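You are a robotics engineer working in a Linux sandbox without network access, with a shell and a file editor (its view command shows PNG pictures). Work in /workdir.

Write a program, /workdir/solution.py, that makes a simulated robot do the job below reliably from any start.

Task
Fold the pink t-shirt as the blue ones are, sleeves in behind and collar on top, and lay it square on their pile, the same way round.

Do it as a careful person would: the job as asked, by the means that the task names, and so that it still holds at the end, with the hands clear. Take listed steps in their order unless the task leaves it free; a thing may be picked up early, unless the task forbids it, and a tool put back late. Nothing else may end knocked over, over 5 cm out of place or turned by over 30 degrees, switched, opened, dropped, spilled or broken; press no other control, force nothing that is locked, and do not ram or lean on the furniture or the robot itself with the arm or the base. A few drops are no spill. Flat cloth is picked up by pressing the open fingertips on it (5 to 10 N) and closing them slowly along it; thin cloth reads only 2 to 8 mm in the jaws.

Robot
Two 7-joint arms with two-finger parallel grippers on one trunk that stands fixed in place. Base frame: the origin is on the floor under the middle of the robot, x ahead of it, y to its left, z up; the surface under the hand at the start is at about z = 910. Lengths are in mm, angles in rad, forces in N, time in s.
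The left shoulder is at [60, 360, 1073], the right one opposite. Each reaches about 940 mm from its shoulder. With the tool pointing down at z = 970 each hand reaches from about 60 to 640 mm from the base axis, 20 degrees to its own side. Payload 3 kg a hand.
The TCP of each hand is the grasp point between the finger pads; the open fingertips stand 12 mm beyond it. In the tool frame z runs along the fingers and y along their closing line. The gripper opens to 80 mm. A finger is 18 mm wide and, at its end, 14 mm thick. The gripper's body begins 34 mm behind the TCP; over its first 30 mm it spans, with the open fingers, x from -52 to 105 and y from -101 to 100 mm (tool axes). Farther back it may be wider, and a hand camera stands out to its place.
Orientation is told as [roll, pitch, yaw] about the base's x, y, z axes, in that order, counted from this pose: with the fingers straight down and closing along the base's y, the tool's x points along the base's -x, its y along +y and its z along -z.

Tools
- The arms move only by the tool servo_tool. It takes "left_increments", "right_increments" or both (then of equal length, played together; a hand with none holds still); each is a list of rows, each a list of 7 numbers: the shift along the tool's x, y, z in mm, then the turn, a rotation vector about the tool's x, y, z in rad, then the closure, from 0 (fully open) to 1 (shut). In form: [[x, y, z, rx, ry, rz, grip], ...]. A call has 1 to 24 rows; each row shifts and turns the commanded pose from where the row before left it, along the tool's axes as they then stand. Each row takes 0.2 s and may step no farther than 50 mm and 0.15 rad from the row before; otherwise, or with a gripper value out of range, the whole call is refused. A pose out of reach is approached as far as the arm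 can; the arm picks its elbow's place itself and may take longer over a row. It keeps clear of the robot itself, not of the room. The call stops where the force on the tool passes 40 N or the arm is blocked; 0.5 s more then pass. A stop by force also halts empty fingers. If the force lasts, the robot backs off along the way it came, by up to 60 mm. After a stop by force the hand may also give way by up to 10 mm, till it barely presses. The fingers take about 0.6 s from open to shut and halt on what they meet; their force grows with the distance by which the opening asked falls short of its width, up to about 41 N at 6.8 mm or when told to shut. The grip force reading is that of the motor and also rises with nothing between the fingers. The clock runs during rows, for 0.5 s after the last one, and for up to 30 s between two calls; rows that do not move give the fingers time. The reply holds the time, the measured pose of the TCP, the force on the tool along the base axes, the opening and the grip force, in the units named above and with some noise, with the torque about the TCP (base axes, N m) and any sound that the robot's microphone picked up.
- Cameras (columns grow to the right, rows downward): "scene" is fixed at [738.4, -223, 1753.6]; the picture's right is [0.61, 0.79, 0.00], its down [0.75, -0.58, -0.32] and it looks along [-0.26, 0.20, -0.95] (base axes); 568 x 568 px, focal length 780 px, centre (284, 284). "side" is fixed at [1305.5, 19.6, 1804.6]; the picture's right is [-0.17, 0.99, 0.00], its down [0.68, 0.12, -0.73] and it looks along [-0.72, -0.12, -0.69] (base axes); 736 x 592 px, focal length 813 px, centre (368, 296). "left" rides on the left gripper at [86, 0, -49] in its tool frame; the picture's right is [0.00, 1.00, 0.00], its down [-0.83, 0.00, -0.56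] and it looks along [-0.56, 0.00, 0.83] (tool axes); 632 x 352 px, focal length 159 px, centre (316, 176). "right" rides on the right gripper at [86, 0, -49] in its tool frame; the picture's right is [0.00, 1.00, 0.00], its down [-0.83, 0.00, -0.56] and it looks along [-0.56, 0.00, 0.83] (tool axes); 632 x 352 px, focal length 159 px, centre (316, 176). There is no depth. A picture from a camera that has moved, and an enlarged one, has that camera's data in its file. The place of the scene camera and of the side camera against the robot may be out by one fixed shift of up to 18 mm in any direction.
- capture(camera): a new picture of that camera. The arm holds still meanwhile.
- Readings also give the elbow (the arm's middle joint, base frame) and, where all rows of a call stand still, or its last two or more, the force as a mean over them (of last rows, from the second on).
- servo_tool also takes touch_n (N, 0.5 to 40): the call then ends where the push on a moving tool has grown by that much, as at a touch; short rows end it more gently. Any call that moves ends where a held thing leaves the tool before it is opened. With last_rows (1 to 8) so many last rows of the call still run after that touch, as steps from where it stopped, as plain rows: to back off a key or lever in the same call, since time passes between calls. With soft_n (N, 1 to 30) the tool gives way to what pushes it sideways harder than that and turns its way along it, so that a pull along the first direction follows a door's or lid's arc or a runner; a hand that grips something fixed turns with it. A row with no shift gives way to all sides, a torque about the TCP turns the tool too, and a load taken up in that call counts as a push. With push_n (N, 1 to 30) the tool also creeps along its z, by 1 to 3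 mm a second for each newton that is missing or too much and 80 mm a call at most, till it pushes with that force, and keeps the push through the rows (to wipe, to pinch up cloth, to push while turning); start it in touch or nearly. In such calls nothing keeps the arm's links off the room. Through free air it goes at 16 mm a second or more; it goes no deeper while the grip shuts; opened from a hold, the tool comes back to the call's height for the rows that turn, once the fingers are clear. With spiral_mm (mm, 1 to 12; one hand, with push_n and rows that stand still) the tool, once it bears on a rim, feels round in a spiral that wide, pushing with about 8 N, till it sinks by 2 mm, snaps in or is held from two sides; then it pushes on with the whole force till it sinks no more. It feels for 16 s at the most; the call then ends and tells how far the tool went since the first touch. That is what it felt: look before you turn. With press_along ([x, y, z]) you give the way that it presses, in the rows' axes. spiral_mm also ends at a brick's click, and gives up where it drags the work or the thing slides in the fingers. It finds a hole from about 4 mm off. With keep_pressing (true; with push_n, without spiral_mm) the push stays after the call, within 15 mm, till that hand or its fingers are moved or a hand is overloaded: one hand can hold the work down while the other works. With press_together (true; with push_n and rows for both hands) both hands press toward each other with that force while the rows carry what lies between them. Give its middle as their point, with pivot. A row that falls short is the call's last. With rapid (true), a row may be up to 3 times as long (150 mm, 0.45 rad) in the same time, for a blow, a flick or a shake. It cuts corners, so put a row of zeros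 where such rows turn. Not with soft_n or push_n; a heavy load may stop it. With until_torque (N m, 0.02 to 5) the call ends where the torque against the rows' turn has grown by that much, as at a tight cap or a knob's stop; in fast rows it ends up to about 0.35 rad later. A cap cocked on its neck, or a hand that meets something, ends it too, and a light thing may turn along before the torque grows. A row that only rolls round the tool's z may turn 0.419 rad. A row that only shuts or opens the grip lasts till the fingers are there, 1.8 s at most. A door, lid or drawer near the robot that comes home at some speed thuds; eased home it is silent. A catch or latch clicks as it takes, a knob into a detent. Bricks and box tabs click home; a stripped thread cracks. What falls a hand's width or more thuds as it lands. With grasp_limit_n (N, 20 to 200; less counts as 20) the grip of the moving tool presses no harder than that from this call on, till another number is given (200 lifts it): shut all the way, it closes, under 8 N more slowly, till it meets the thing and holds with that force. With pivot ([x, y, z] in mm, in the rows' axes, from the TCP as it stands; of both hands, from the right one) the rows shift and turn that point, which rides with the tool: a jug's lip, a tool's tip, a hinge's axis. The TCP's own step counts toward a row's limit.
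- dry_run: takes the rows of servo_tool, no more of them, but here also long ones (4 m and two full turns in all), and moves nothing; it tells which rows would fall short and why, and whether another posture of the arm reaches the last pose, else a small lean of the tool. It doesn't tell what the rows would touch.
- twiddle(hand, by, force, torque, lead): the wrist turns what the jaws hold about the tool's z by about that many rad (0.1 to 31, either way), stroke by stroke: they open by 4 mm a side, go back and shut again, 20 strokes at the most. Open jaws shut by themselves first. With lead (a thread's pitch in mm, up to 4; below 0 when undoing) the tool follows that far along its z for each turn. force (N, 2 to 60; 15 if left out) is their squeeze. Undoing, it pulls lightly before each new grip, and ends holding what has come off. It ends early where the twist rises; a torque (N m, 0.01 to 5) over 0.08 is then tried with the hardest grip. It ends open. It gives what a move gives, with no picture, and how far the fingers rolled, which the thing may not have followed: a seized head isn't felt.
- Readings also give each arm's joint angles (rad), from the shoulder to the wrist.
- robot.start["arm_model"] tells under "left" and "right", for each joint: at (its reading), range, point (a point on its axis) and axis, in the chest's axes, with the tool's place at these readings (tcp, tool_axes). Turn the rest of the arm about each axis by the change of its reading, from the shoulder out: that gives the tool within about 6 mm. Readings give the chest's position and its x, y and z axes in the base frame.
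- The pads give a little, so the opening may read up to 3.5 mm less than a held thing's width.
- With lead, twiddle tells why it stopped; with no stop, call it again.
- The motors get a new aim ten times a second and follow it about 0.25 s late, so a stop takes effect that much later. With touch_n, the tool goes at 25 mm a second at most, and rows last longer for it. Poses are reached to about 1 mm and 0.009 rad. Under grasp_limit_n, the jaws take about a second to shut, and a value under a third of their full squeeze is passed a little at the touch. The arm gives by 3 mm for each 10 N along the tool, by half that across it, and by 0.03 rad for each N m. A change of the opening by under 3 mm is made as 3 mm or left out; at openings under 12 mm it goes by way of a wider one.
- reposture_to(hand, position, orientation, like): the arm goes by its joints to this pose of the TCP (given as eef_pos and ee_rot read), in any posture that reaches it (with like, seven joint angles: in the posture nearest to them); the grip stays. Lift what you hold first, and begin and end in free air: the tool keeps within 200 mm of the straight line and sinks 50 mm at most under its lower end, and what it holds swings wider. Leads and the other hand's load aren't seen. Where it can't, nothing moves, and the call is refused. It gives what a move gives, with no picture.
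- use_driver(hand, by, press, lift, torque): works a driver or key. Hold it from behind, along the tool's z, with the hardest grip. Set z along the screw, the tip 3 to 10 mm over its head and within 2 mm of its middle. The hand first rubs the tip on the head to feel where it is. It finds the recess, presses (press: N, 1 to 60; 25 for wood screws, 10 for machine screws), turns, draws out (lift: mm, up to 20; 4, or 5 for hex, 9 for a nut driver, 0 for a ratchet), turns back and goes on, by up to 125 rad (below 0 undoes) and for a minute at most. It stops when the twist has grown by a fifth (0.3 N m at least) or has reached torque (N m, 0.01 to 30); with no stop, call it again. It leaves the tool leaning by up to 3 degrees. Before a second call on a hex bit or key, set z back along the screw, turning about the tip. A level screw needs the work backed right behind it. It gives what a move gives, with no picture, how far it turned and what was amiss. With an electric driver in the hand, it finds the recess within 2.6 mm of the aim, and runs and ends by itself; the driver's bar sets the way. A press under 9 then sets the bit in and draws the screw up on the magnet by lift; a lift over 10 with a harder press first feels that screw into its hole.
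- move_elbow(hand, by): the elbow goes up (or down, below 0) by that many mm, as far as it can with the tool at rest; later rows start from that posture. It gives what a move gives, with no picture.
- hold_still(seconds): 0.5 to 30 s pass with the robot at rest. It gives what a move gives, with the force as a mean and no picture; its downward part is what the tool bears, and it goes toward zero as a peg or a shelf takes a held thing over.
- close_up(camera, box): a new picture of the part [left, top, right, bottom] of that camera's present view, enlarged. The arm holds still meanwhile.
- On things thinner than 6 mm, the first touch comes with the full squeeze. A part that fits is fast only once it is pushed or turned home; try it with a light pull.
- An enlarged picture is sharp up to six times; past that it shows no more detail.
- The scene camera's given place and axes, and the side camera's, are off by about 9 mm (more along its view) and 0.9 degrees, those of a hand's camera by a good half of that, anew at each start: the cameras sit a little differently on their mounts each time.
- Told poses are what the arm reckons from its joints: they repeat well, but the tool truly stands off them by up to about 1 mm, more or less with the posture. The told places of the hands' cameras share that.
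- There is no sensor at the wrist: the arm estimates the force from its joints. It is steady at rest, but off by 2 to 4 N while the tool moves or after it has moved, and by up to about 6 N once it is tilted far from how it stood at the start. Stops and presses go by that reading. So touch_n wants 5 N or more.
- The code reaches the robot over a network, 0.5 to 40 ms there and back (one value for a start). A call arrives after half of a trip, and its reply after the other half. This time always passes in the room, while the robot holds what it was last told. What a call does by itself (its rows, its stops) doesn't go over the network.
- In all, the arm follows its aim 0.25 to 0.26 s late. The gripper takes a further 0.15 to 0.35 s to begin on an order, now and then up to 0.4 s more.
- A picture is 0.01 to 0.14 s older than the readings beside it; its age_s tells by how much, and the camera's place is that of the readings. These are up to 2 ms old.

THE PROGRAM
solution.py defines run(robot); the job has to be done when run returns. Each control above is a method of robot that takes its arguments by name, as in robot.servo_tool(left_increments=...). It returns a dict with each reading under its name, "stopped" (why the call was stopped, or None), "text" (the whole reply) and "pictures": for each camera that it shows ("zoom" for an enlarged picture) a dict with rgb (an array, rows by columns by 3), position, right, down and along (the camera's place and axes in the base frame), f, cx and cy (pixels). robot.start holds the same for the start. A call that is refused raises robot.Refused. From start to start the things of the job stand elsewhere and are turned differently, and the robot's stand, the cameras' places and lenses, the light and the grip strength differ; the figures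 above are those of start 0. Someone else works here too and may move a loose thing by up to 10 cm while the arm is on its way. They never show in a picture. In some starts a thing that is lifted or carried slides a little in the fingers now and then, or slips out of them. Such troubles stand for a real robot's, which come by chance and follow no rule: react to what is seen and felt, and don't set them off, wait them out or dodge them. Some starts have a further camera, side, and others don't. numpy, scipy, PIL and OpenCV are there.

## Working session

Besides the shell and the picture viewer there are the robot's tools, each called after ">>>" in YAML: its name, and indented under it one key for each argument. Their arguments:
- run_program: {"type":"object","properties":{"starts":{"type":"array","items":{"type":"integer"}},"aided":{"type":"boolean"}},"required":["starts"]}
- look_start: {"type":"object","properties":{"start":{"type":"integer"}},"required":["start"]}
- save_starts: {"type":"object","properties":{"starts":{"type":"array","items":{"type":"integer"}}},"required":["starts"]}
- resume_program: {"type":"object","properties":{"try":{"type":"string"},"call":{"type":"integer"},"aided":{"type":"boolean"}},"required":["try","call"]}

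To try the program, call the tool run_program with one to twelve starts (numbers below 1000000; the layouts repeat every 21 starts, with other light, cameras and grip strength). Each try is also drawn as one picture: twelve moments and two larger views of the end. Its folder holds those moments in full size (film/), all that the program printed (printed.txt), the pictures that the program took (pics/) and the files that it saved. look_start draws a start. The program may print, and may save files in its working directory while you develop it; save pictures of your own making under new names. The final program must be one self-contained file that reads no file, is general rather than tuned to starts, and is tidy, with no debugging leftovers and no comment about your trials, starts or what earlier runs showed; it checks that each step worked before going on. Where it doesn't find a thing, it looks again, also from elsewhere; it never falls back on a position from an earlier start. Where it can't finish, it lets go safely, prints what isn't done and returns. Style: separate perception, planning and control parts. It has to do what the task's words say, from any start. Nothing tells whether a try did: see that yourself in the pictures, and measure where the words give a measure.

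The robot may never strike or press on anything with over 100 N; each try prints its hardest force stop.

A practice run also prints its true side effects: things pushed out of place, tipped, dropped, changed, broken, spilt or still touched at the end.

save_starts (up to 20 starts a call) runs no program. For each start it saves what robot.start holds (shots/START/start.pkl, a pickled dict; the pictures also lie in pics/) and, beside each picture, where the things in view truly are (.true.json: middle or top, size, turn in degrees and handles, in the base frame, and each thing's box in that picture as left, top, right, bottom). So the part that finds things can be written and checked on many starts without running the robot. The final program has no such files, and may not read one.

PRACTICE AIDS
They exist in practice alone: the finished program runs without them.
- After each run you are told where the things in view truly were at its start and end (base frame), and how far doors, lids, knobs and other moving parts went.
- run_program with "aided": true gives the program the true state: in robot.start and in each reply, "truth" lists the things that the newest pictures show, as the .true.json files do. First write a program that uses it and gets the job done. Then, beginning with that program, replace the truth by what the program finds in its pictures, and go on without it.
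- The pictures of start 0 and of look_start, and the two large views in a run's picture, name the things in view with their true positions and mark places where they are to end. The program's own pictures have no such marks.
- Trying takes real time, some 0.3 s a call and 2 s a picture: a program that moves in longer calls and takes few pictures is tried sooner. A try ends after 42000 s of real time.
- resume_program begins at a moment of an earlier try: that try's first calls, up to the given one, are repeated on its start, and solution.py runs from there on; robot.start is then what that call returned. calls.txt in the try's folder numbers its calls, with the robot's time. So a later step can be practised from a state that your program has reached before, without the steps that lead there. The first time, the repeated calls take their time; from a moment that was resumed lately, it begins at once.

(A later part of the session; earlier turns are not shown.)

>>> run_program:
  starts: [0,1,2,3,4,5,6,8,9,10,11,18]
  aided: true

```text
start 0: the program ran to its end; ended at 183 s after 109 calls; force stops 0; side effects: child tee is still touched; picture: runs/014_start0/film.png
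truly, at the start (base frame, mm): pink t-shirt middle [701.0, -168.0, 944.0], its own corners (two of the hem, then the upper outer ends) [[637.0, -171.0, 912.0], [693.0, -163.0, 911.0], [741.0, -261.0, 911.0], [653.0, -99.0, 911.0]], the middle of its top edge [791.0, -180.0, 911.0], 20% lying open; folded blue t-shirt middle [497.0, 97.0, 941.0], turned -83.0 degrees; folded blue t-shirt middle [509.0, 106.0, 920.0], turned -86.0 degrees
truly, at the end (base frame, mm): pink t-shirt middle [574.0, -234.0, 917.0], its own corners (two of the hem, then the upper outer ends) [[738.0, -106.0, 923.0], [754.0, -179.0, 918.0], [486.0, -263.0, 934.0], [505.0, -292.0, 921.0]], the middle of its top edge [405.0, -328.0, 912.0], 58% lying open; folded blue t-shirt middle [497.0, 97.0, 941.0], turned -83.0 degrees; folded blue t-shirt middle [509.0, 106.0, 920.0], turned -86.0 degrees; scrap cardboard sheet middle [1000.0, -50.0, 912.0], turned 94.0 degrees
Not done: the fingers closed on nothing

start 1: the program ran to its end; ended at 156 s after 100 calls; force stops 0; side effects: child tee is still touched; picture: runs/014_start1/film.png
truly, at the start (base frame, mm): pink t-shirt middle [603.0, -62.0, 944.0], its own corners (two of the hem, then the upper outer ends) [[543.0, -40.0, 912.0], [598.0, -54.0, 911.0], [605.0, -163.0, 911.0], [585.0, 20.0, 911.0]], the middle of its top edge [682.0, -107.0, 911.0], 20% lying open; folded blue t-shirt middle [429.0, 201.0, 941.0], turned -96.0 degrees; folded blue t-shirt middle [439.0, 198.0, 920.0], turned -99.0 degrees
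truly, at the end (base frame, mm): pink t-shirt middle [561.0, -121.0, 921.0], its own corners (two of the hem, then the upper outer ends) [[718.0, 52.0, 915.0], [762.0, -106.0, 935.0], [489.0, -212.0, 931.0], [490.0, -176.0, 928.0]], the middle of its top edge [399.0, -180.0, 947.0], 57% lying open; folded blue t-shirt middle [429.0, 201.0, 941.0], turned -96.0 degrees; folded blue t-shirt middle [439.0, 198.0, 920.0], turned -99.0 degrees
Not done: a move was stopped: stopped in row 4 (right hand): the held thing left the tool; the commanded pose is now the measured one

start 2: the program ran to its end; ended at 180 s after 103 calls; force stops 0; side effects: child tee is still touched; picture: runs/014_start2/film.png
truly, at the start (base frame, mm): pink t-shirt middle [658.0, -101.0, 944.0], its own corners (two of the hem, then the upper outer ends) [[595.0, -93.0, 912.0], [651.0, -94.0, 911.0], [682.0, -199.0, 911.0], [622.0, -25.0, 911.0]], the middle of its top edge [745.0, -128.0, 911.0], 20% lying open; folded blue t-shirt middle [424.0, 166.0, 941.0], turned -88.0 degrees; folded blue t-shirt middle [434.0, 171.0, 920.0], turned -91.0 degrees
truly, at the end (base frame, mm): pink t-shirt middle [533.0, -157.0, 919.0], its own corners (two of the hem, then the upper outer ends) [[628.0, -9.0, 912.0], [717.0, -174.0, 918.0], [478.0, -209.0, 926.0], [486.0, -184.0, 935.0]], the middle of its top edge [356.0, -236.0, 912.0], 54% lying open; scrap cardboard sheet middle [950.0, 0.0, 912.0], turned 94.0 degrees; folded blue t-shirt middle [424.0, 166.0, 941.0], turned -88.0 degrees; folded blue t-shirt middle [434.0, 171.0, 920.0], turned -91.0 degrees
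Not done: the fingers closed on nothing

start 3: the program ran to its end; ended at 234 s after 137 calls; force stops 0; side effects: none; picture: runs/014_start3/film.png
truly, at the start (base frame, mm): pink t-shirt middle [691.0, -59.0, 944.0], its own corners (two of the hem, then the upper outer ends) [[628.0, -65.0, 912.0], [683.0, -54.0, 911.0], [737.0, -149.0, 911.0], [640.0, 8.0, 911.0]], the middle of its top edge [782.0, -66.0, 911.0], 20% lying open; folded blue t-shirt middle [461.0, 197.0, 941.0], turned -88.0 degrees; folded blue t-shirt middle [471.0, 202.0, 920.0], turned -91.0 degrees
truly, at the end (base frame, mm): pink t-shirt middle [575.0, -153.0, 919.0], its own corners (two of the hem, then the upper outer ends) [[727.0, -26.0, 925.0], [726.0, -158.0, 927.0], [532.0, -197.0, 925.0], [520.0, -204.0, 920.0]], the middle of its top edge [402.0, -233.0, 912.0], 50% lying open; folded blue t-shirt middle [461.0, 197.0, 941.0], turned -88.0 degrees; folded blue t-shirt middle [471.0, 202.0, 920.0], turned -91.0 degrees
Not done: the fingers closed on nothing

start 4: the program ran to its end; ended at 171 s after 102 calls; force stops 0; side effects: child tee is still touched; picture: runs/014_start4/film.png
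truly, at the start (base frame, mm): pink t-shirt middle [570.0, -149.0, 944.0], its own corners (two of the hem, then the upper outer ends) [[507.0, -141.0, 912.0], [563.0, -142.0, 911.0], [594.0, -247.0, 911.0], [534.0, -73.0, 911.0]], the middle of its top edge [657.0, -176.0, 911.0], 20% lying open; folded blue t-shirt middle [501.0, 103.0, 941.0], turned -87.0 degrees; folded blue t-shirt middle [512.0, 108.0, 920.0], turned -90.0 degrees
truly, at the end (base frame, mm): pink t-shirt middle [548.0, -283.0, 920.0], its own corners (two of the hem, then the upper outer ends) [[666.0, -81.0, 912.0], [741.0, -355.0, 913.0], [499.0, -368.0, 946.0], [503.0, -276.0, 920.0]], the middle of its top edge [361.0, -342.0, 912.0], 58% lying open; scrap cardboard sheet middle [950.0, -50.0, 912.0], turned 94.0 degrees; folded blue t-shirt middle [501.0, 103.0, 941.0], turned -87.0 degrees; folded blue t-shirt middle [512.0, 108.0, 920.0], turned -90.0 degrees
Not done: the fingers closed on nothing

start 5: the program ran to its end; ended at 252 s after 139 calls; force stops 0; side effects: child tee is still touched; picture: runs/014_start5/film.png
truly, at the start (base frame, mm): pink t-shirt middle [677.0, -55.0, 944.0], its own corners (two of the hem, then the upper outer ends) [[613.0, -61.0, 912.0], [668.0, -50.0, 911.0], [722.0, -145.0, 911.0], [625.0, 12.0, 911.0]], the middle of its top edge [767.0, -61.0, 911.0], 21% lying open; folded blue t-shirt middle [435.0, 192.0, 941.0], turned -87.0 degrees; folded blue t-shirt middle [446.0, 198.0, 920.0], turned -89.0 degrees
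truly, at the end (base frame, mm): pink t-shirt middle [466.0, -173.0, 921.0], its own corners (two of the hem, then the upper outer ends) [[319.0, -87.0, 923.0], [400.0, -268.0, 921.0], [460.0, -201.0, 926.0], [459.0, -168.0, 929.0]], the middle of its top edge [359.0, -204.0, 912.0], 35% lying open; folded blue t-shirt middle [435.0, 192.0, 941.0], turned -87.0 degrees; folded blue t-shirt middle [446.0, 198.0, 920.0], turned -89.0 degrees
Not done: the fingers closed on nothing

start 6: the program ran to its end; ended at 248 s after 159 calls; force stops 0; side effects: none; picture: runs/014_start6/film.png
truly, at the start (base frame, mm): pink t-shirt middle [613.0, -85.0, 944.0], its own corners (two of the hem, then the upper outer ends) [[551.0, -74.0, 912.0], [607.0, -78.0, 911.0], [633.0, -184.0, 911.0], [582.0, -7.0, 911.0]], the middle of its top edge [699.0, -116.0, 911.0], 20% lying open; folded blue t-shirt middle [480.0, 158.0, 941.0], turned -88.0 degrees; folded blue t-shirt middle [490.0, 162.0, 920.0], turned -91.0 degrees
truly, at the end (base frame, mm): pink t-shirt middle [458.0, 163.0, 953.0], its own corners (two of the hem, then the upper outer ends) [[303.0, 223.0, 883.0], [312.0, 178.0, 878.0], [470.0, 84.0, 952.0], [475.0, 222.0, 952.0]], the middle of its top edge [643.0, 149.0, 921.0], 35% lying open; folded blue t-shirt middle [480.0, 158.0, 941.0], turned -88.0 degrees; folded blue t-shirt middle [490.0, 162.0, 920.0], turned -91.0 degrees

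start 8: the program ran to its end; ended at 206 s after 124 calls; force stops 0; side effects: child tee is still touched; picture: runs/014_start8/film.png
truly, at the start (base frame, mm): pink t-shirt middle [681.0, -118.0, 944.0], its own corners (two of the hem, then the upper outer ends) [[621.0, -141.0, 912.0], [671.0, -116.0, 911.0], [748.0, -194.0, 911.0], [613.0, -68.0, 911.0]], the middle of its top edge [770.0, -101.0, 911.0], 20% lying open; folded blue t-shirt middle [542.0, 153.0, 941.0], turned -92.0 degrees; folded blue t-shirt middle [552.0, 155.0, 920.0], turned -95.0 degrees
truly, at the end (base frame, mm): pink t-shirt middle [588.0, -226.0, 917.0], its own corners (two of the hem, then the upper outer ends) [[766.0, -118.0, 924.0], [769.0, -178.0, 927.0], [493.0, -239.0, 932.0], [513.0, -266.0, 921.0]], the middle of its top edge [404.0, -295.0, 912.0], 57% lying open; folded blue t-shirt middle [542.0, 153.0, 941.0], turned -92.0 degrees; folded blue t-shirt middle [552.0, 155.0, 920.0], turned -95.0 degrees
Not done: the fingers closed on nothing

start 9: the program ran to its end; ended at 209 s after 108 calls; force stops 0; side effects: none; picture: runs/014_start9/film.png
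truly, at the start (base frame, mm): pink t-shirt middle [566.0, -47.0, 944.0], its own corners (two of the hem, then the upper outer ends) [[505.0, -26.0, 912.0], [560.0, -39.0, 911.0], [570.0, -148.0, 911.0], [546.0, 35.0, 911.0]], the middle of its top edge [645.0, -90.0, 911.0], 20% lying open; folded blue t-shirt middle [426.0, 185.0, 941.0], turned -82.0 degrees; folded blue t-shirt middle [438.0, 196.0, 920.0], turned -84.0 degrees
truly, at the end (base frame, mm): pink t-shirt middle [449.0, -175.0, 918.0], its own corners (two of the hem, then the upper outer ends) [[693.0, -65.0, 923.0], [550.0, -259.0, 911.0], [367.0, -301.0, 916.0], [398.0, 58.0, 913.0]], the middle of its top edge [291.0, -146.0, 912.0], 78% lying open; folded blue t-shirt middle [426.0, 185.0, 941.0], turned -82.0 degrees; folded blue t-shirt middle [438.0, 196.0, 920.0], turned -84.0 degrees
Not done: the pink t-shirt could not be spread out

start 10: the program ran to its end; ended at 196 s after 138 calls; force stops 0; side effects: none; picture: runs/014_start10/film.png
truly, at the start (base frame, mm): pink t-shirt middle [571.0, 45.0, 944.0], its own corners (two of the hem, then the upper outer ends) [[508.0, 38.0, 912.0], [563.0, 50.0, 911.0], [618.0, -44.0, 911.0], [519.0, 111.0, 911.0]], the middle of its top edge [662.0, 40.0, 911.0], 20% lying open; folded blue t-shirt middle [457.0, 302.0, 941.0], turned -93.0 degrees; folded blue t-shirt middle [467.0, 302.0, 920.0], turned -95.0 degrees
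truly, at the end (base frame, mm): pink t-shirt middle [454.0, 309.0, 969.0], its own corners (two of the hem, then the upper outer ends) [[553.0, 403.0, 924.0], [518.0, 205.0, 956.0], [480.0, 332.0, 958.0], [454.0, 272.0, 966.0]], the middle of its top edge [551.0, 302.0, 953.0], 28% lying open; folded blue t-shirt middle [457.0, 302.0, 941.0], turned -93.0 degrees; folded blue t-shirt middle [467.0, 302.0, 920.0], turned -95.0 degrees

start 11: the program ran to its end; ended at 220 s after 119 calls; force stops 0; side effects: none; picture: runs/014_start11/film.png
truly, at the start (base frame, mm): pink t-shirt middle [667.0, 33.0, 944.0], its own corners (two of the hem, then the upper outer ends) [[607.0, 56.0, 912.0], [662.0, 41.0, 911.0], [667.0, -68.0, 911.0], [650.0, 116.0, 911.0]], the middle of its top edge [745.0, -13.0, 911.0], 20% lying open; folded blue t-shirt middle [407.0, 303.0, 941.0], turned -89.0 degrees; folded blue t-shirt middle [417.0, 307.0, 920.0], turned -91.0 degrees
truly, at the end (base frame, mm): pink t-shirt middle [477.0, -82.0, 915.0], its own corners (two of the hem, then the upper outer ends) [[616.0, 157.0, 914.0], [745.0, -127.0, 912.0], [510.0, -263.0, 930.0], [339.0, 55.0, 911.0]], the middle of its top edge [303.0, -166.0, 912.0], 90% lying open; folded blue t-shirt middle [407.0, 303.0, 941.0], turned -89.0 degrees; folded blue t-shirt middle [417.0, 307.0, 920.0], turned -91.0 degrees
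Not done: the pink t-shirt could not be spread out

start 18: the program ran to its end; ended at 167 s after 96 calls; force stops 0; side effects: none; picture: runs/014_start18/film.png
truly, at the start (base frame, mm): pink t-shirt middle [717.0, -72.0, 944.0], its own corners (two of the hem, then the upper outer ends) [[655.0, -60.0, 912.0], [711.0, -65.0, 911.0], [736.0, -171.0, 911.0], [686.0, 6.0, 911.0]], the middle of its top edge [802.0, -103.0, 911.0], 20% lying open; folded blue t-shirt middle [536.0, 206.0, 941.0], turned -87.0 degrees; folded blue t-shirt middle [547.0, 212.0, 920.0], turned -90.0 degrees
truly, at the end (base frame, mm): pink t-shirt middle [617.0, -163.0, 917.0], its own corners (two of the hem, then the upper outer ends) [[772.0, 35.0, 931.0], [802.0, -135.0, 926.0], [506.0, -186.0, 930.0], [540.0, -234.0, 921.0]], the middle of its top edge [444.0, -246.0, 912.0], 60% lying open; folded blue t-shirt middle [536.0, 206.0, 941.0], turned -87.0 degrees; folded blue t-shirt middle [547.0, 212.0, 920.0], turned -90.0 degrees
Not done: the fingers closed on nothing
```

```bash
cd /workdir; for s in 0 1 2 3 4 5 6 8 9 10 11 18; do echo "s$s $(grep LOOK runs/014_start$s/log.txt | awk '{printf "%s%s%s ", substr($8,1,1),substr($10,1,1),substr($12,1,1)}')"; done; grep -h "take/pinch" runs/014_start0/log.txt | awk 'NR%3!=1' | cut -c1-130 | tail -22; python3 dev/fr.py 6 1.7 014s0:0,1,2 014s1:0,1,2 014s2:0,1,2 014s3:0,1,2 014s4:0,1,2 014s5:0,1,2 014s6:0,1,2 014s8:0,1,2 014s10:0,1,2 014s18:0,1,2
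```

```text
s0 FFF TFF TFF FTF TTT TFF TFF 
s1 FFF TFF FTF TTT TFF TFF 
s2 FFF TFF TFF TTF TTT TFF TFF 
s3 FFF TFF TFF FTF TFF TTF TTT TFF TFF 
s4 FFF TFF TFF FTF TTT TFF TTF 
s5 FFF TFF TFF FTF TFF TTF TTT TFF TFF TFF 
s6 FFF TFF TFF FTF FTF TTT TTF TFF TFF FFF 
s8 FFF TFF TFF FTF FTF TTT TFF TFF 
s9 FFF TFF FTF TFF FFF FFF FFF FFF 
s10 FFF TFF FTF TTT TFF TFF TFF FFF 
s11 FFF TFF TFF FFF FTF TFF TFF TFF 
s18 FFF TFF TFF FTF TTT TTF TFF 
24[take/pinch] t=23.2 w=296  |l [430, 340, 1250] F[0, 0, 0] 79.9 |r [747, -250, 928] F[0, 0, 6] 51.9 
25[take/pinch] t=27.0 w=565  |l [430, 340, 1250] F[0, 0, 0] 79.9 |r [747, -250, 925] F[0, 0, 7] 2.4 
34[take/pinch] t=39.4 w=978  |l [430, 340, 1250] F[0, 0, 0] 79.9 |r [766, -228, 924] F[-2, -2, 7] 52.1 
35[take/pinch] t=43.5 w=1204  |l [430, 340, 1250] F[0, 0, 0] 79.9 |r [766, -229, 925] F[-2, 1, 7] 3.4 
46[take/pinch] t=61.7 w=1776  |l [671, -38, 925] F[0, 1, 6] 48.0 |r [736, -267, 930] F[-1, 0, 6] 48.2 
47[take/pinch] t=71.0 w=2318  |l [670, -38, 925] F[0, -1, 8] 2.5 |r [736, -267, 930] F[-1, 1, 7] 4.2 
58[take/pinch] t=93.1 w=3115  |l [689, -149, 925] F[-1, 2, 7] 47.5 |r [703, -409, 925] F[-1, 1, 6] 48.0 
59[take/pinch] t=102.8 w=3440  |l [689, -150, 925] F[1, -2, 7] 2.9 |r [703, -408, 925] F[-2, 2, 6] 3.2 
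74[take/pinch] t=120.7 w=3758  |l [428, 340, 1250] F[0, 1, 0] 31.8 |r [672, -17, 924] F[-1, -1, 8] 44.1 
75[take/pinch] t=123.6 w=3826  |l [428, 340, 1250] F[0, 1, 0] 31.8 |r [682, -33, 925] F[0, 1, 7] 3.1 
80[take/pinch] t=132.3 w=4009  |l [430, 340, 1250] F[0, 1, -1] 31.8 |r [808, -264, 925] F[0, 0, 3] 44.1 
81[take/pinch] t=135.3 w=4087  |l [430, 340, 1250] F[0, 0, -1] 31.8 |r [800, -246, 925] F[2, -1, 8] 2.9 
92[take/pinch] t=148.3 w=4221  |l [397, -75, 924] F[-1, 2, 8] 43.7 |r [429, -520, 1250] F[1, 1, 0] 79.8 
93[take/pinch] t=151.3 w=4268  |l [407, -92, 924] F[-2, 3, 8] 2.8 |r [429, -521, 1250] F[0, 0, 0] 79.8 
98[take/pinch] t=163.3 w=4380  |l [431, 341, 1249] F[-1, 0, -1] 31.8 |r [607, -463, 925] F[-1, 1, 7] 44.0 
99[take/pinch] t=166.5 w=4425  |l [431, 341, 1249] F[-1, 0, -1] 31.8 |r [599, -445, 925] F[-1, -1, 6] 2.8 
108[take/pinch] t=180.2 w=4532  |l [726, -64, 970] F[1, 0, 1] 47.7 |r [785, -196, 956] F[0, 0, 1] 47.7 
109[take/pinch] t=183.3 w=4562  |l [708, -76, 942] F[0, 0, 1] 0.0 |r [765, -203, 926] F[0, 0, 4] 0.0 
```

View /workdir/tmp/a.png

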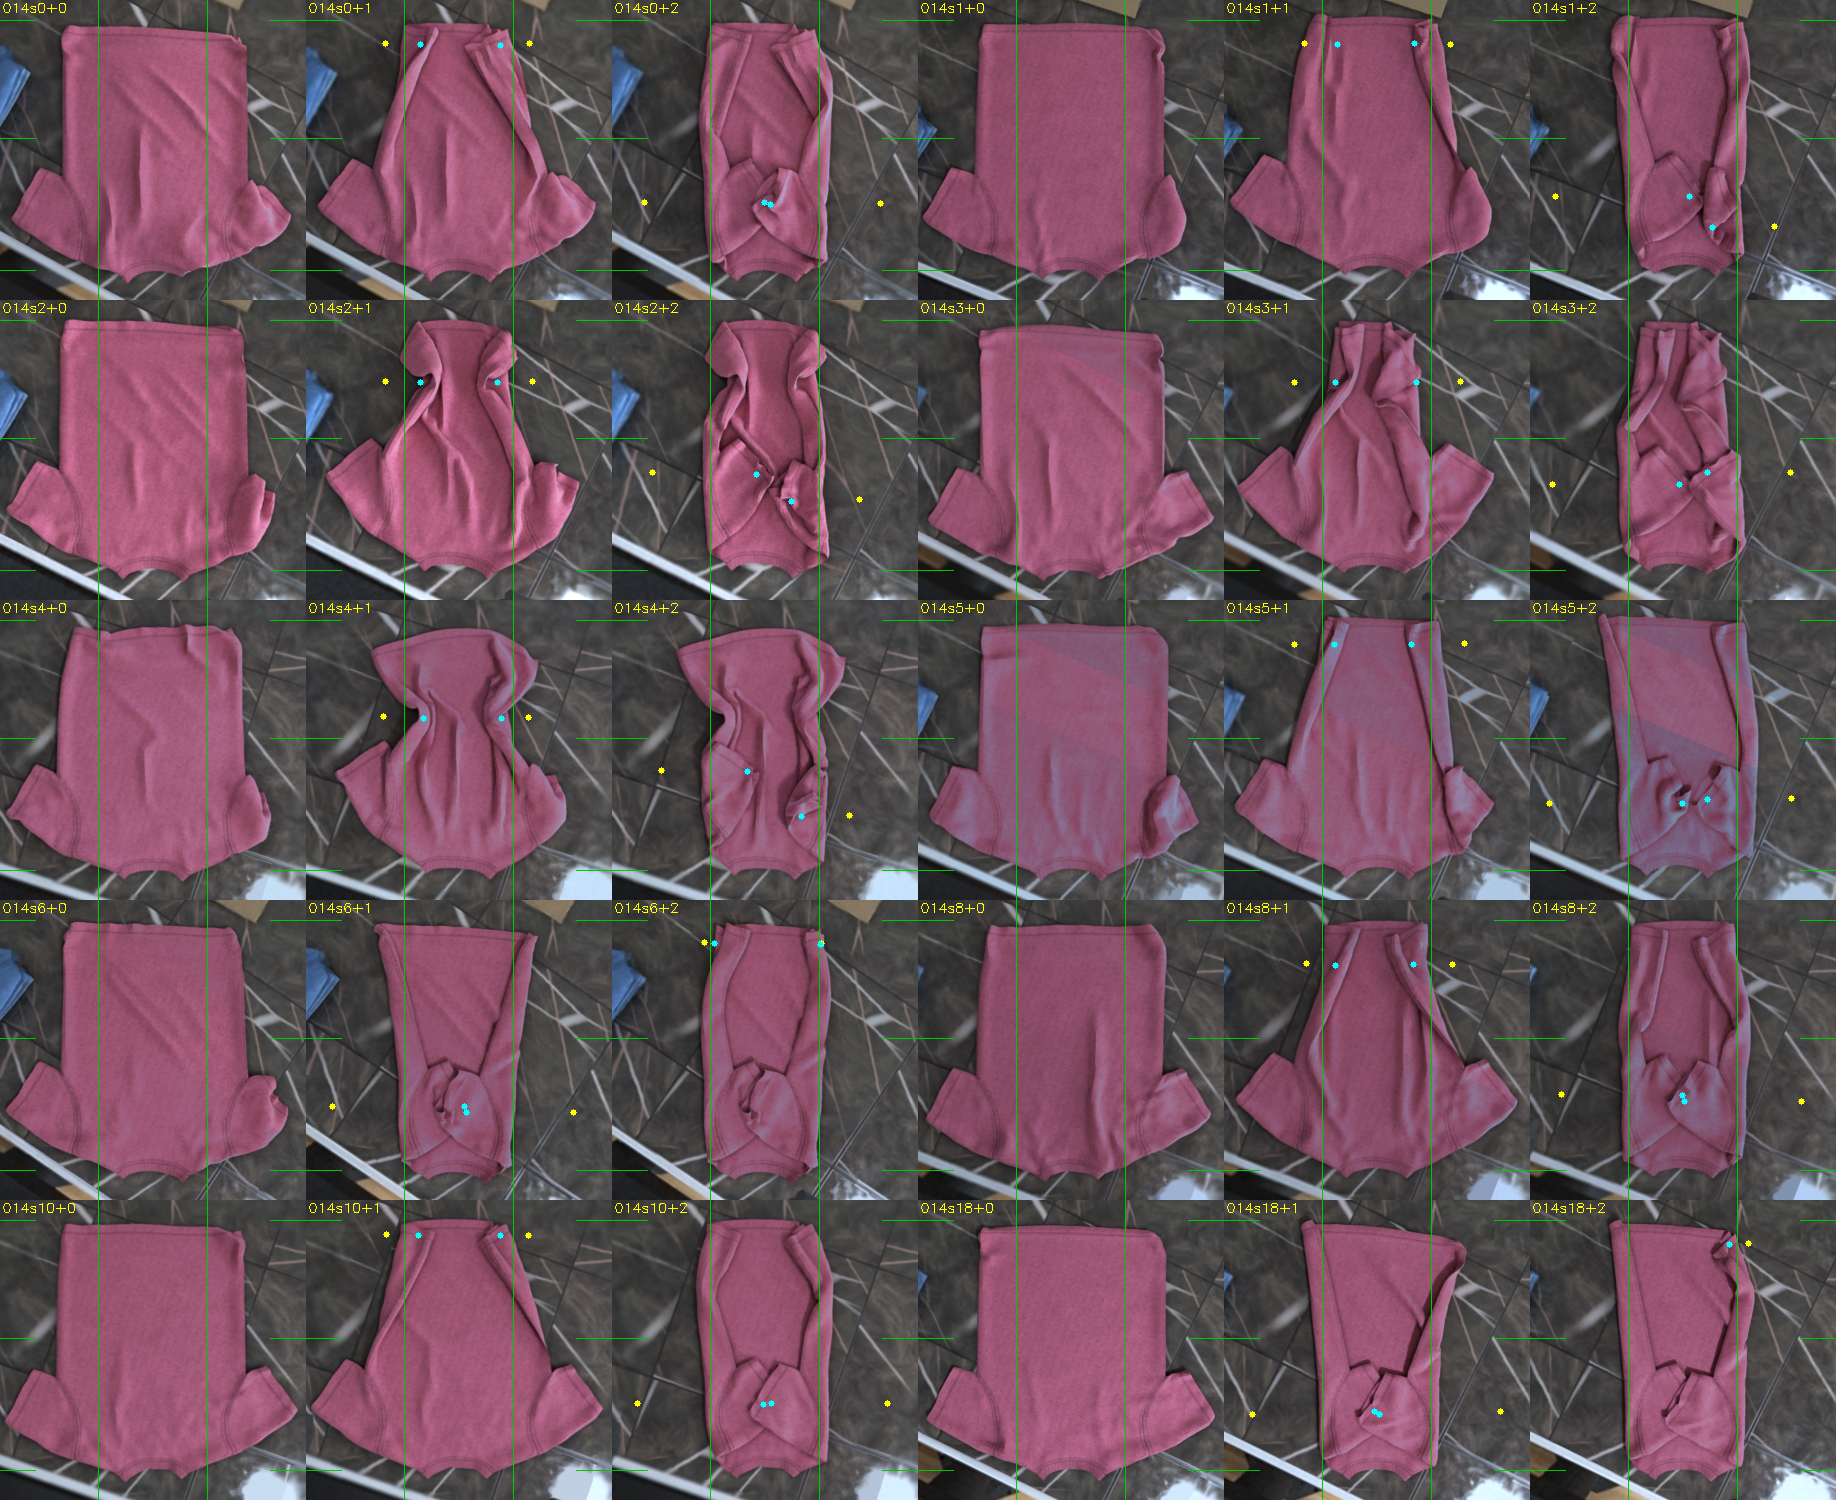

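```bash
cd /workdir && for s in 0 1 2 3 4 5 8 18; do echo s$s; tail -4 runs/014_start$s/log.txt | cut -c1-330; done; grep -h ROOM runs/014_start{0,8,18}/log.txt | sed 's/np.float64//g; s/\([0-9]\.[0-9][0-9]\)[0-9]*/\1/g'
```

```text
s0
106[take/hover] t=177.6 w=4528  |l [725, -63, 1003] F[-1, 0, 0] 47.7 |r [787, -200, 1000] F[0, 0, 0] 47.7 
107[take/pinch] t=179.1 w=4530  |l [725, -65, 978] F[1, 0, 0] 47.7 |r [785, -196, 964] F[0, 0, 0] 47.7 ['left hand out of reach, approached as far as the arm can: row 1 (row 1: the arm would meet the other arm; short by 14.0 mm and 0.0 rad)']
108[take/pinch] t=180.2 w=4532  |l [726, -64, 970] F[1, 0, 1] 47.7 |r [785, -196, 956] F[0, 0, 1] 47.7 
109[take/pinch] t=183.3 w=4562  |l [708, -76, 942] F[0, 0, 1] 0.0 |r [765, -203, 926] F[0, 0, 4] 0.0 
s1
97[take/pinch] t=150.8 w=4156  |l [366, -132, 932] F[0, 0, 1] 48.0 |r [418, -258, 931] F[-1, 2, 1] 47.8 
98[take/pinch] t=151.9 w=4194  |l [366, -133, 927] F[0, 0, 7] 48.0 |r [418, -259, 928] F[-1, 2, 3] 47.8 
99[take/pinch] t=155.0 w=4270  |l [385, -125, 927] F[-1, -1, 7] 2.8 |r [437, -250, 928] F[-1, 0, 7] 7.2 
100[fold_in_half/carry] t=156.2 w=4296 stopped in row 4 (right hand): the held thing left the tool; the commanded pose is now the measured one |l [408, -115, 986] F[0, -2, 0] 2.8 |r [459, -241, 989] F[0, 0, 0] 0.0 ['stopped in row 4 (right hand): the held thing left the tool; the commanded pose is now the measured one']
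s2
100[take/hover] t=173.7 w=4501  |l [680, 1, 1000] F[0, -1, 2] 47.7 |r [742, -135, 1004] F[-2, -1, 0] 47.7 
101[take/pinch] t=175.2 w=4504  |l [680, 0, 990] F[1, 0, 0] 47.7 |r [739, -132, 966] F[0, -1, -2] 47.7 ['left hand out of reach, approached as far as the arm can: row 1 (row 1: the arm would meet the other arm; short by 25.0 mm and 0.0 rad)']
102[take/pinch] t=176.4 w=4508  |l [680, 0, 982] F[0, -1, 1] 47.7 |r [739, -131, 957] F[-1, -1, 1] 47.7 
103[take/pinch] t=179.5 w=4556  |l [662, -11, 958] F[0, 0, 1] 0.0 |r [719, -138, 931] F[-1, -1, 3] 0.0 
s3
134[take/hover] t=227.4 w=5063  |l [385, -171, 1002] F[0, -1, -1] 48.0 |r [449, -303, 1001] F[1, -1, 2] 48.0 
135[take/pinch] t=229.5 w=5067  |l [384, -173, 979] F[-1, 0, -1] 48.0 |r [448, -300, 966] F[0, -2, 0] 48.0 ['left hand out of reach, approached as far as the arm can: row 1 (row 1: the arm would meet the other arm; short by 14.0 mm and 0.0 rad)']
136[take/pinch] t=230.6 w=5070  |l [384, -174, 970] F[-1, -2, -1] 48.0 |r [447, -299, 958] F[-1, -1, 1] 48.0 
137[take/pinch] t=233.7 w=5082  |l [403, -165, 953] F[-2, -1, 0] 0.0 |r [465, -288, 944] F[0, -3, 1] 0.0 
s4
99[take/hover] t=165.4 w=4264  |l [693, -138, 1002] F[-1, 1, -1] 47.6 |r [754, -277, 1005] F[0, 0, -1] 48.0 
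100[take/pinch] t=166.7 w=4267  |l [695, -141, 979] F[-1, 0, -1] 47.6 |r [753, -276, 968] F[-1, 0, -3] 48.0 ['left hand out of reach, approached as far as the arm can: row 1 (row 1: the arm would meet the other arm; short by 13.0 mm and 0.0 rad)']
101[take/pinch] t=167.8 w=4269  |l [696, -142, 970] F[-2, 1, 0] 47.6 |r [753, -275, 958] F[-1, 0, -2] 48.0 
102[take/pinch] t=170.8 w=4287  |l [678, -153, 938] F[-2, -1, -1] 0.0 |r [733, -282, 944] F[0, 1, 0] 0.0 
s5
136[take/hover] t=245.5 w=5327  |l [330, -144, 1002] F[1, 3, 1] 64.7 |r [392, -279, 1002] F[0, 0, 0] 64.7 
137[take/pinch] t=247.8 w=5330  |l [333, -143, 992] F[1, 0, 3] 64.7 |r [399, -272, 968] F[0, 0, 0] 64.7 ['left hand out of reach, approached as far as the arm can: row 1 (row 1: the arm would meet the other arm; short by 26.0 mm and 0.0 rad)']
138[take/pinch] t=248.9 w=5331  |l [334, -142, 988] F[1, 0, 3] 64.7 |r [401, -270, 961] F[1, 0, 1] 64.7 
139[take/pinch] t=252.0 w=5352  |l [364, -130, 979] F[2, 0, 1] 0.0 |r [430, -257, 950] F[1, 1, 1] 1.7 
s8
121[take/hover] t=200.9 w=4871  |l [391, -224, 1005] F[0, 0, -1] 48.0 |r [442, -362, 1003] F[1, 0, 1] 48.0 
122[take/pinch] t=202.2 w=4873  |l [391, -225, 982] F[-1, 0, 0] 48.0 |r [441, -359, 967] F[2, -1, 0] 48.0 ['left hand out of reach, approached as far as the arm can: row 1 (row 1: the arm would meet the other arm; short by 14.0 mm and 0.0 rad)']
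123[take/pinch] t=203.3 w=4876  |l [392, -226, 972] F[0, 0, 0] 48.0 |r [441, -359, 961] F[1, 0, 1] 48.0 
124[take/pinch] t=206.5 w=4905  |l [412, -221, 933] F[-1, 0, -1] 0.0 |r [460, -350, 943] F[0, 0, 1] 0.0 
s18
93[take/hover] t=160.2 w=4250  |l [421, -180, 1004] F[1, 0, 1] 47.9 |r [487, -313, 1003] F[2, -1, -1] 47.9 
94[take/pinch] t=162.4 w=4254  |l [422, -180, 993] F[1, -1, 1] 47.9 |r [485, -310, 966] F[3, -2, 2] 47.9 ['left hand out of reach, approached as far as the arm can: row 1 (row 1: the arm would meet the other arm; short by 26.0 mm and 0.0 rad)']
95[take/pinch] t=163.5 w=4257  |l [422, -180, 985] F[1, -1, 2] 47.9 |r [485, -309, 963] F[3, 0, 2] 47.9 
96[take/pinch] t=166.6 w=4262  |l [442, -172, 965] F[0, 0, 0] 0.0 |r [504, -300, 953] F[1, -1, 1] 0.0 
ROOM 908.69 942.69 Packet(frame=Frame(origin=array([497.16,  97.57]), heading=(0.11)), length=(223.95), width=180.5) edge Frame(origin=array([334.55 , 174.36]), heading=(-5.55e-17)) place Frame(origin=array([ 382.55, -330.       ]), heading=(0.44))
ROOM 910.33 944.33 Packet(frame=Frame(origin=array([542.17, 155.21]), heading=(-0.04)), length=(223.61), width=182.0) edge Frame(origin=array([337.38,  69.33]), heading=(-5.55e-17)) place Frame(origin=array([ 385.38, -300.        ]), heading=(0.44))
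ROOM 910.61 944.61 Packet(frame=Frame(origin=array([533.52, 205.72]), heading=(0.04)), length=(221.67), width=179.5) edge Frame(origin=array([377.64, 289.82]), heading=(0.00)) place Frame(origin=array([ 431.04 , -249.49]), heading=(0.44))
```

```bash
cd /workdir && for s in 6 10; do echo s$s; tail -19 runs/014_start$s/log.txt | cut -c1-170; done; python3 - <<'E'
import cv2,numpy as np,glob
rows=[]
for s in (6,10):
    r=[]
    for k in range(1,7):
        f=[x for x in glob.glob(f'/workdir/runs/014_start{s}/snap{k}_s.png')][0]; im=cv2.imread(f)
        r.append(cv2.resize(im,(330,int(330*im.shape[0]/im.shape[1]))))
    rows.append(np.hstack(r))
    rows.append(np.hstack([cv2.resize(cv2.imread(f'/workdir/runs/014_start{s}/snap{k}_l.png')[:,100:532],(330,269)) for k in range(1,7)]))
cv2.imwrite('/workdir/tmp/b.png',np.vstack(rows))
E
```

```text
s6
118[take/pinch] t=207.1 w=4818  |l [704, -15, 931] F[3, 2, 5] 2.3 |r [771, -132, 928] F[1, 0, 6] 6.6 
119[fold_in_half/carry] t=208.8 w=4841  |l [656, -45, 1023] F[1, 0, -1] 2.3 |r [716, -168, 1028] F[0, 0, 0] 6.2 ['left hand out of reach, approached as far as the arm can
120[fold_in_half/release] t=211.6 w=4866  |l [619, -62, 1116] F[3, 0, -2] 32.4 |r [688, -199, 1122] F[-2, 0, -2] 32.4 
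121[look_at_shirt/look] t=213.4 w=4870  |l [428, 339, 1248] F[1, 0, -2] 32.4 |r [461, -220, 1291] F[-2, -1, -1] 80.0 
123[look_at_shirt/look] t=214.4 w=4873  |l [430, 340, 1252] F[2, 0, 0] 32.4 |r [532, -170, 1294] F[-1, -1, 1] 80.0 
LOOK 9 call 126 area 79809 collar True hem False flat False (0.54, 949.0)
127[take/hover] t=217.7 w=4881  |l [412, -271, 1004] F[3, 0, -2] 55.4 |r [430, -520, 1250] F[-1, 0, 0] 80.0 
128[take/pinch] t=218.6 w=4886  |l [429, -264, 934] F[2, 0, 1] 55.4 |r [430, -519, 1251] F[-1, 0, 0] 80.0 
129[take/pinch] t=219.8 w=4900  |l [430, -263, 930] F[0, 2, 10] 55.0 |r [430, -519, 1251] F[-1, 0, 0] 80.0 
130[take/pinch] t=223.4 w=4944  |l [450, -249, 925] F[-4, -2, 6] 2.7 |r [430, -519, 1251] F[-1, 0, 0] 80.0 
134[put_on_pile/carry] t=224.7 w=4965  |l [477, -240, 995] F[2, -1, -1] 2.7 |r [430, -519, 1251] F[-1, 0, 0] 80.0 
138[put_on_pile/carry] t=228.9 w=5010  |l [699, -94, 1368] F[0, 0, -2] 2.7 |r [430, -519, 1251] F[0, -1, 0] 80.0 
142[put_on_pile/carry] t=233.8 w=5062  |l [253, 153, 1368] F[3, -1, -1] 2.7 |r [430, -519, 1250] F[0, -2, -1] 80.0 
143[_run_code/put_on_pile] t=235.3 w=5076  |l [253, 152, 1368] F[2, -1, 0] 2.7 |r [430, -519, 1251] F[0, -1, 0] 80.0 
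147[put_on_pile/carry] t=240.8 w=5146  |l [618, 161, 1025] F[0, 1, 0] 2.7 |r [430, -519, 1251] F[0, -1, 0] 80.0 
148[put_on_pile/carry] t=241.7 w=5161  |l [622, 161, 980] F[0, -1, 0] 2.7 |r [430, -519, 1251] F[0, -1, -1] 80.0 
152[put_on_pile/release] t=244.6 w=5200  |l [663, 163, 1073] F[0, -1, 0] 31.6 |r [430, -519, 1250] F[2, -2, 0] 80.0 
153[look_at_shirt/look] t=247.1 w=5204  |l [452, 157, 1291] F[2, 0, -1] 79.6 |r [430, -520, 1250] F[-1, -1, 1] 80.0 
LOOK 10 call 156 area 45613 collar False hem False flat False (0.35, 1014.0)
s10
98[take/pinch] t=155.5 w=4337  |l [712, 50, 930] F[2, 0, 0] 48.3 |r [751, -81, 930] F[-2, 0, -1] 48.0 
99[take/pinch] t=156.7 w=4352  |l [713, 50, 927] F[1, 0, 6] 48.3 |r [751, -80, 927] F[-2, 0, 8] 47.9 
100[take/pinch] t=159.6 w=4403  |l [694, 43, 927] F[2, 1, 7] 3.9 |r [732, -86, 927] F[2, -1, 7] 5.8 
101[fold_in_half/carry] t=164.1 w=4507  |l [383, -69, 947] F[0, 0, 1] 3.9 |r [428, -197, 946] F[0, 0, -1] 3.6 
102[fold_in_half/release] t=167.4 w=4568  |l [344, -72, 1039] F[0, 1, 0] 31.9 |r [395, -220, 1039] F[-2, 0, 0] 31.6 
103[look_at_shirt/look] t=169.8 w=4572  |l [431, 338, 1252] F[1, 0, 0] 31.9 |r [452, -119, 1292] F[-1, 2, -1] 79.5 
LOOK 7 call 106 area 46624 collar True hem False flat False (0.31, 953.0)
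107[take/hover] t=173.3 w=4580  |l [544, -85, 1002] F[1, 0, -1] 54.9 |r [431, -519, 1252] F[-2, 0, 1] 79.5 
108[take/pinch] t=174.2 w=4588  |l [544, -86, 931] F[1, 1, 3] 54.9 |r [431, -519, 1252] F[-2, 0, 0] 79.5 
109[take/pinch] t=175.3 w=4607  |l [544, -85, 929] F[1, 2, 8] 55.0 |r [431, -519, 1252] F[-2, 0, 0] 79.5 
110[take/pinch] t=178.2 w=4659  |l [522, -93, 929] F[3, 2, 8] 6.4 |r [431, -519, 1252] F[-1, 0, -1] 79.5 
114[put_on_pile/carry] t=179.4 w=4684  |l [494, -102, 994] F[0, 1, -2] 6.1 |r [432, -519, 1252] F[-2, 0, -1] 79.5 
118[put_on_pile/carry] t=181.6 w=4729  |l [380, -142, 1188] F[0, 0, -2] 6.1 |r [432, -519, 1252] F[-1, 1, -1] 79.5 
122[put_on_pile/carry] t=186.2 w=4813  |l [582, 298, 1185] F[0, 1, 0] 6.0 |r [431, -519, 1252] F[-1, 1, 0] 79.5 
123[_run_code/put_on_pile] t=187.7 w=4837  |l [582, 298, 1185] F[1, 1, 0] 5.0 |r [431, -519, 1252] F[-1, 1, 0] 79.5 
127[put_on_pile/carry] t=191.1 w=4904  |l [395, 308, 980] F[1, 0, 3] 5.0 |r [431, -519, 1252] F[-2, 1, 0] 79.5 
131[put_on_pile/release] t=193.7 w=4948  |l [355, 310, 1073] F[0, 0, -1] 32.0 |r [432, -519, 1252] F[-1, 1, 0] 79.5 
132[look_at_shirt/look] t=195.6 w=4962  |l [452, 304, 1294] F[0, 0, 0] 79.8 |r [430, -519, 1249] F[0, -1, -1] 79.5 
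LOOK 8 call 135 area 42402 collar False hem False flat False (0.28, 1017.0)
```

View /workdir/tmp/b.png

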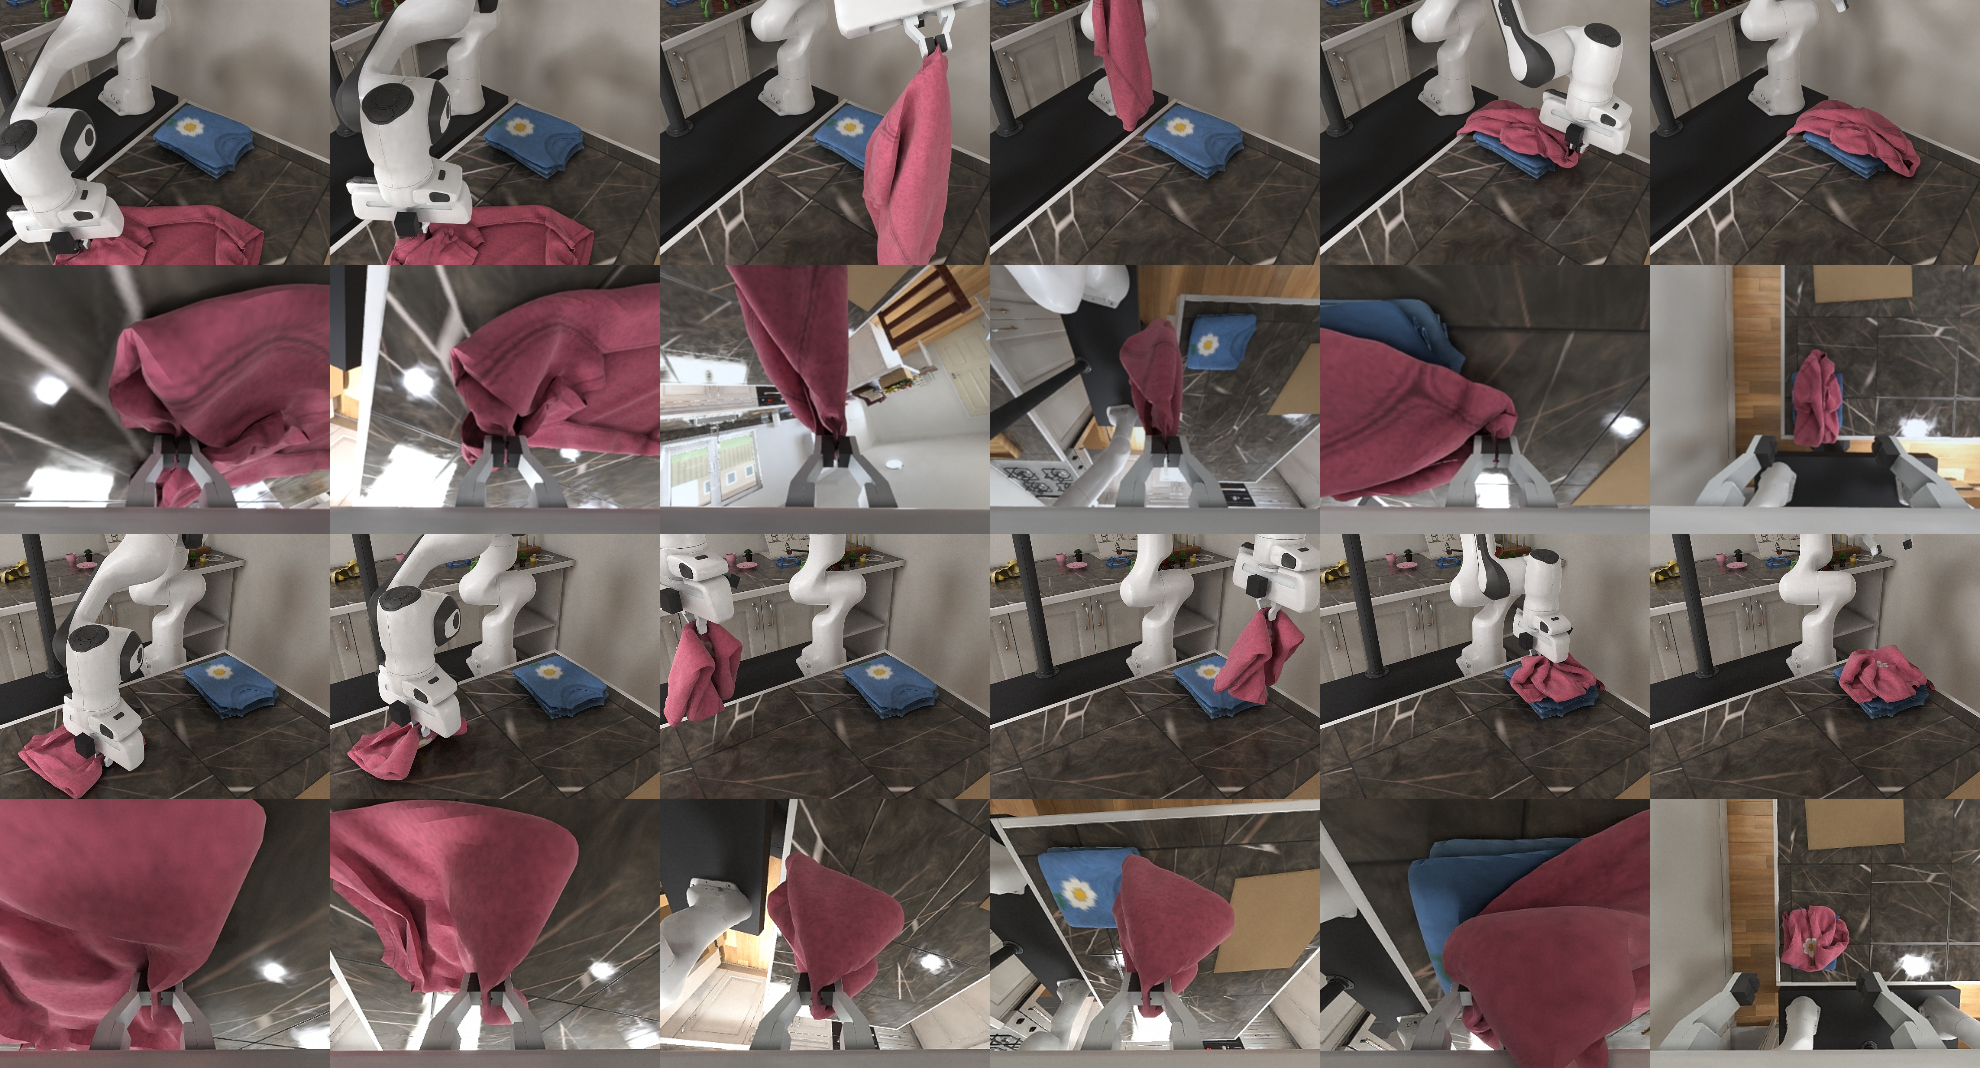

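```bash
cd /workdir && grep -ho "\['.*" runs/01[34]_start*/log.txt | sed 's/[0-9.]\+/N/g' | sort | uniq -c | sort -rn | cut -c1-260; grep -c "would meet" runs/013_start*/log.txt | tr '\n' ' '; python3 dev/seq.py 300 6 640 runs/014_start9/top_0[3-8].png runs/014_start11/top_0[3-8].png runs/014_start3/top_0[4-6].png runs/014_start5/top_0[4-6].png runs/014_start6/top_0[45].png runs/014_start8/top_0[45].png runs/014_start10/top_07.png runs/014_start5/top_10.png
```

```text
     13 ['left hand out of reach, approached as far as the arm can: row N (row N: the arm would meet the other arm; short by N mm and N rad)']
      4 ['left hand out of reach, approached as far as the arm can: row N (row N: the arm is stretched; short by N mm and N rad)']
      3 ['stopped in row N (right hand): the held thing left the tool; the commanded pose is now the measured one']
      1 ['stopped in row N (left hand): the held thing left the tool; the commanded pose is now the measured one']
runs/013_start0/log.txt:0 runs/013_start1/log.txt:0 runs/013_start10/log.txt:0 runs/013_start11/log.txt:0 runs/013_start18/log.txt:2 runs/013_start2/log.txt:0 runs/013_start3/log.txt:1 runs/013_start4/log.txt:0 runs/013_start5/log.txt:0 runs/013_start6/log.txt:1 runs/013_start8/log.txt:0 runs/013_start9/log.txt:0 
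```

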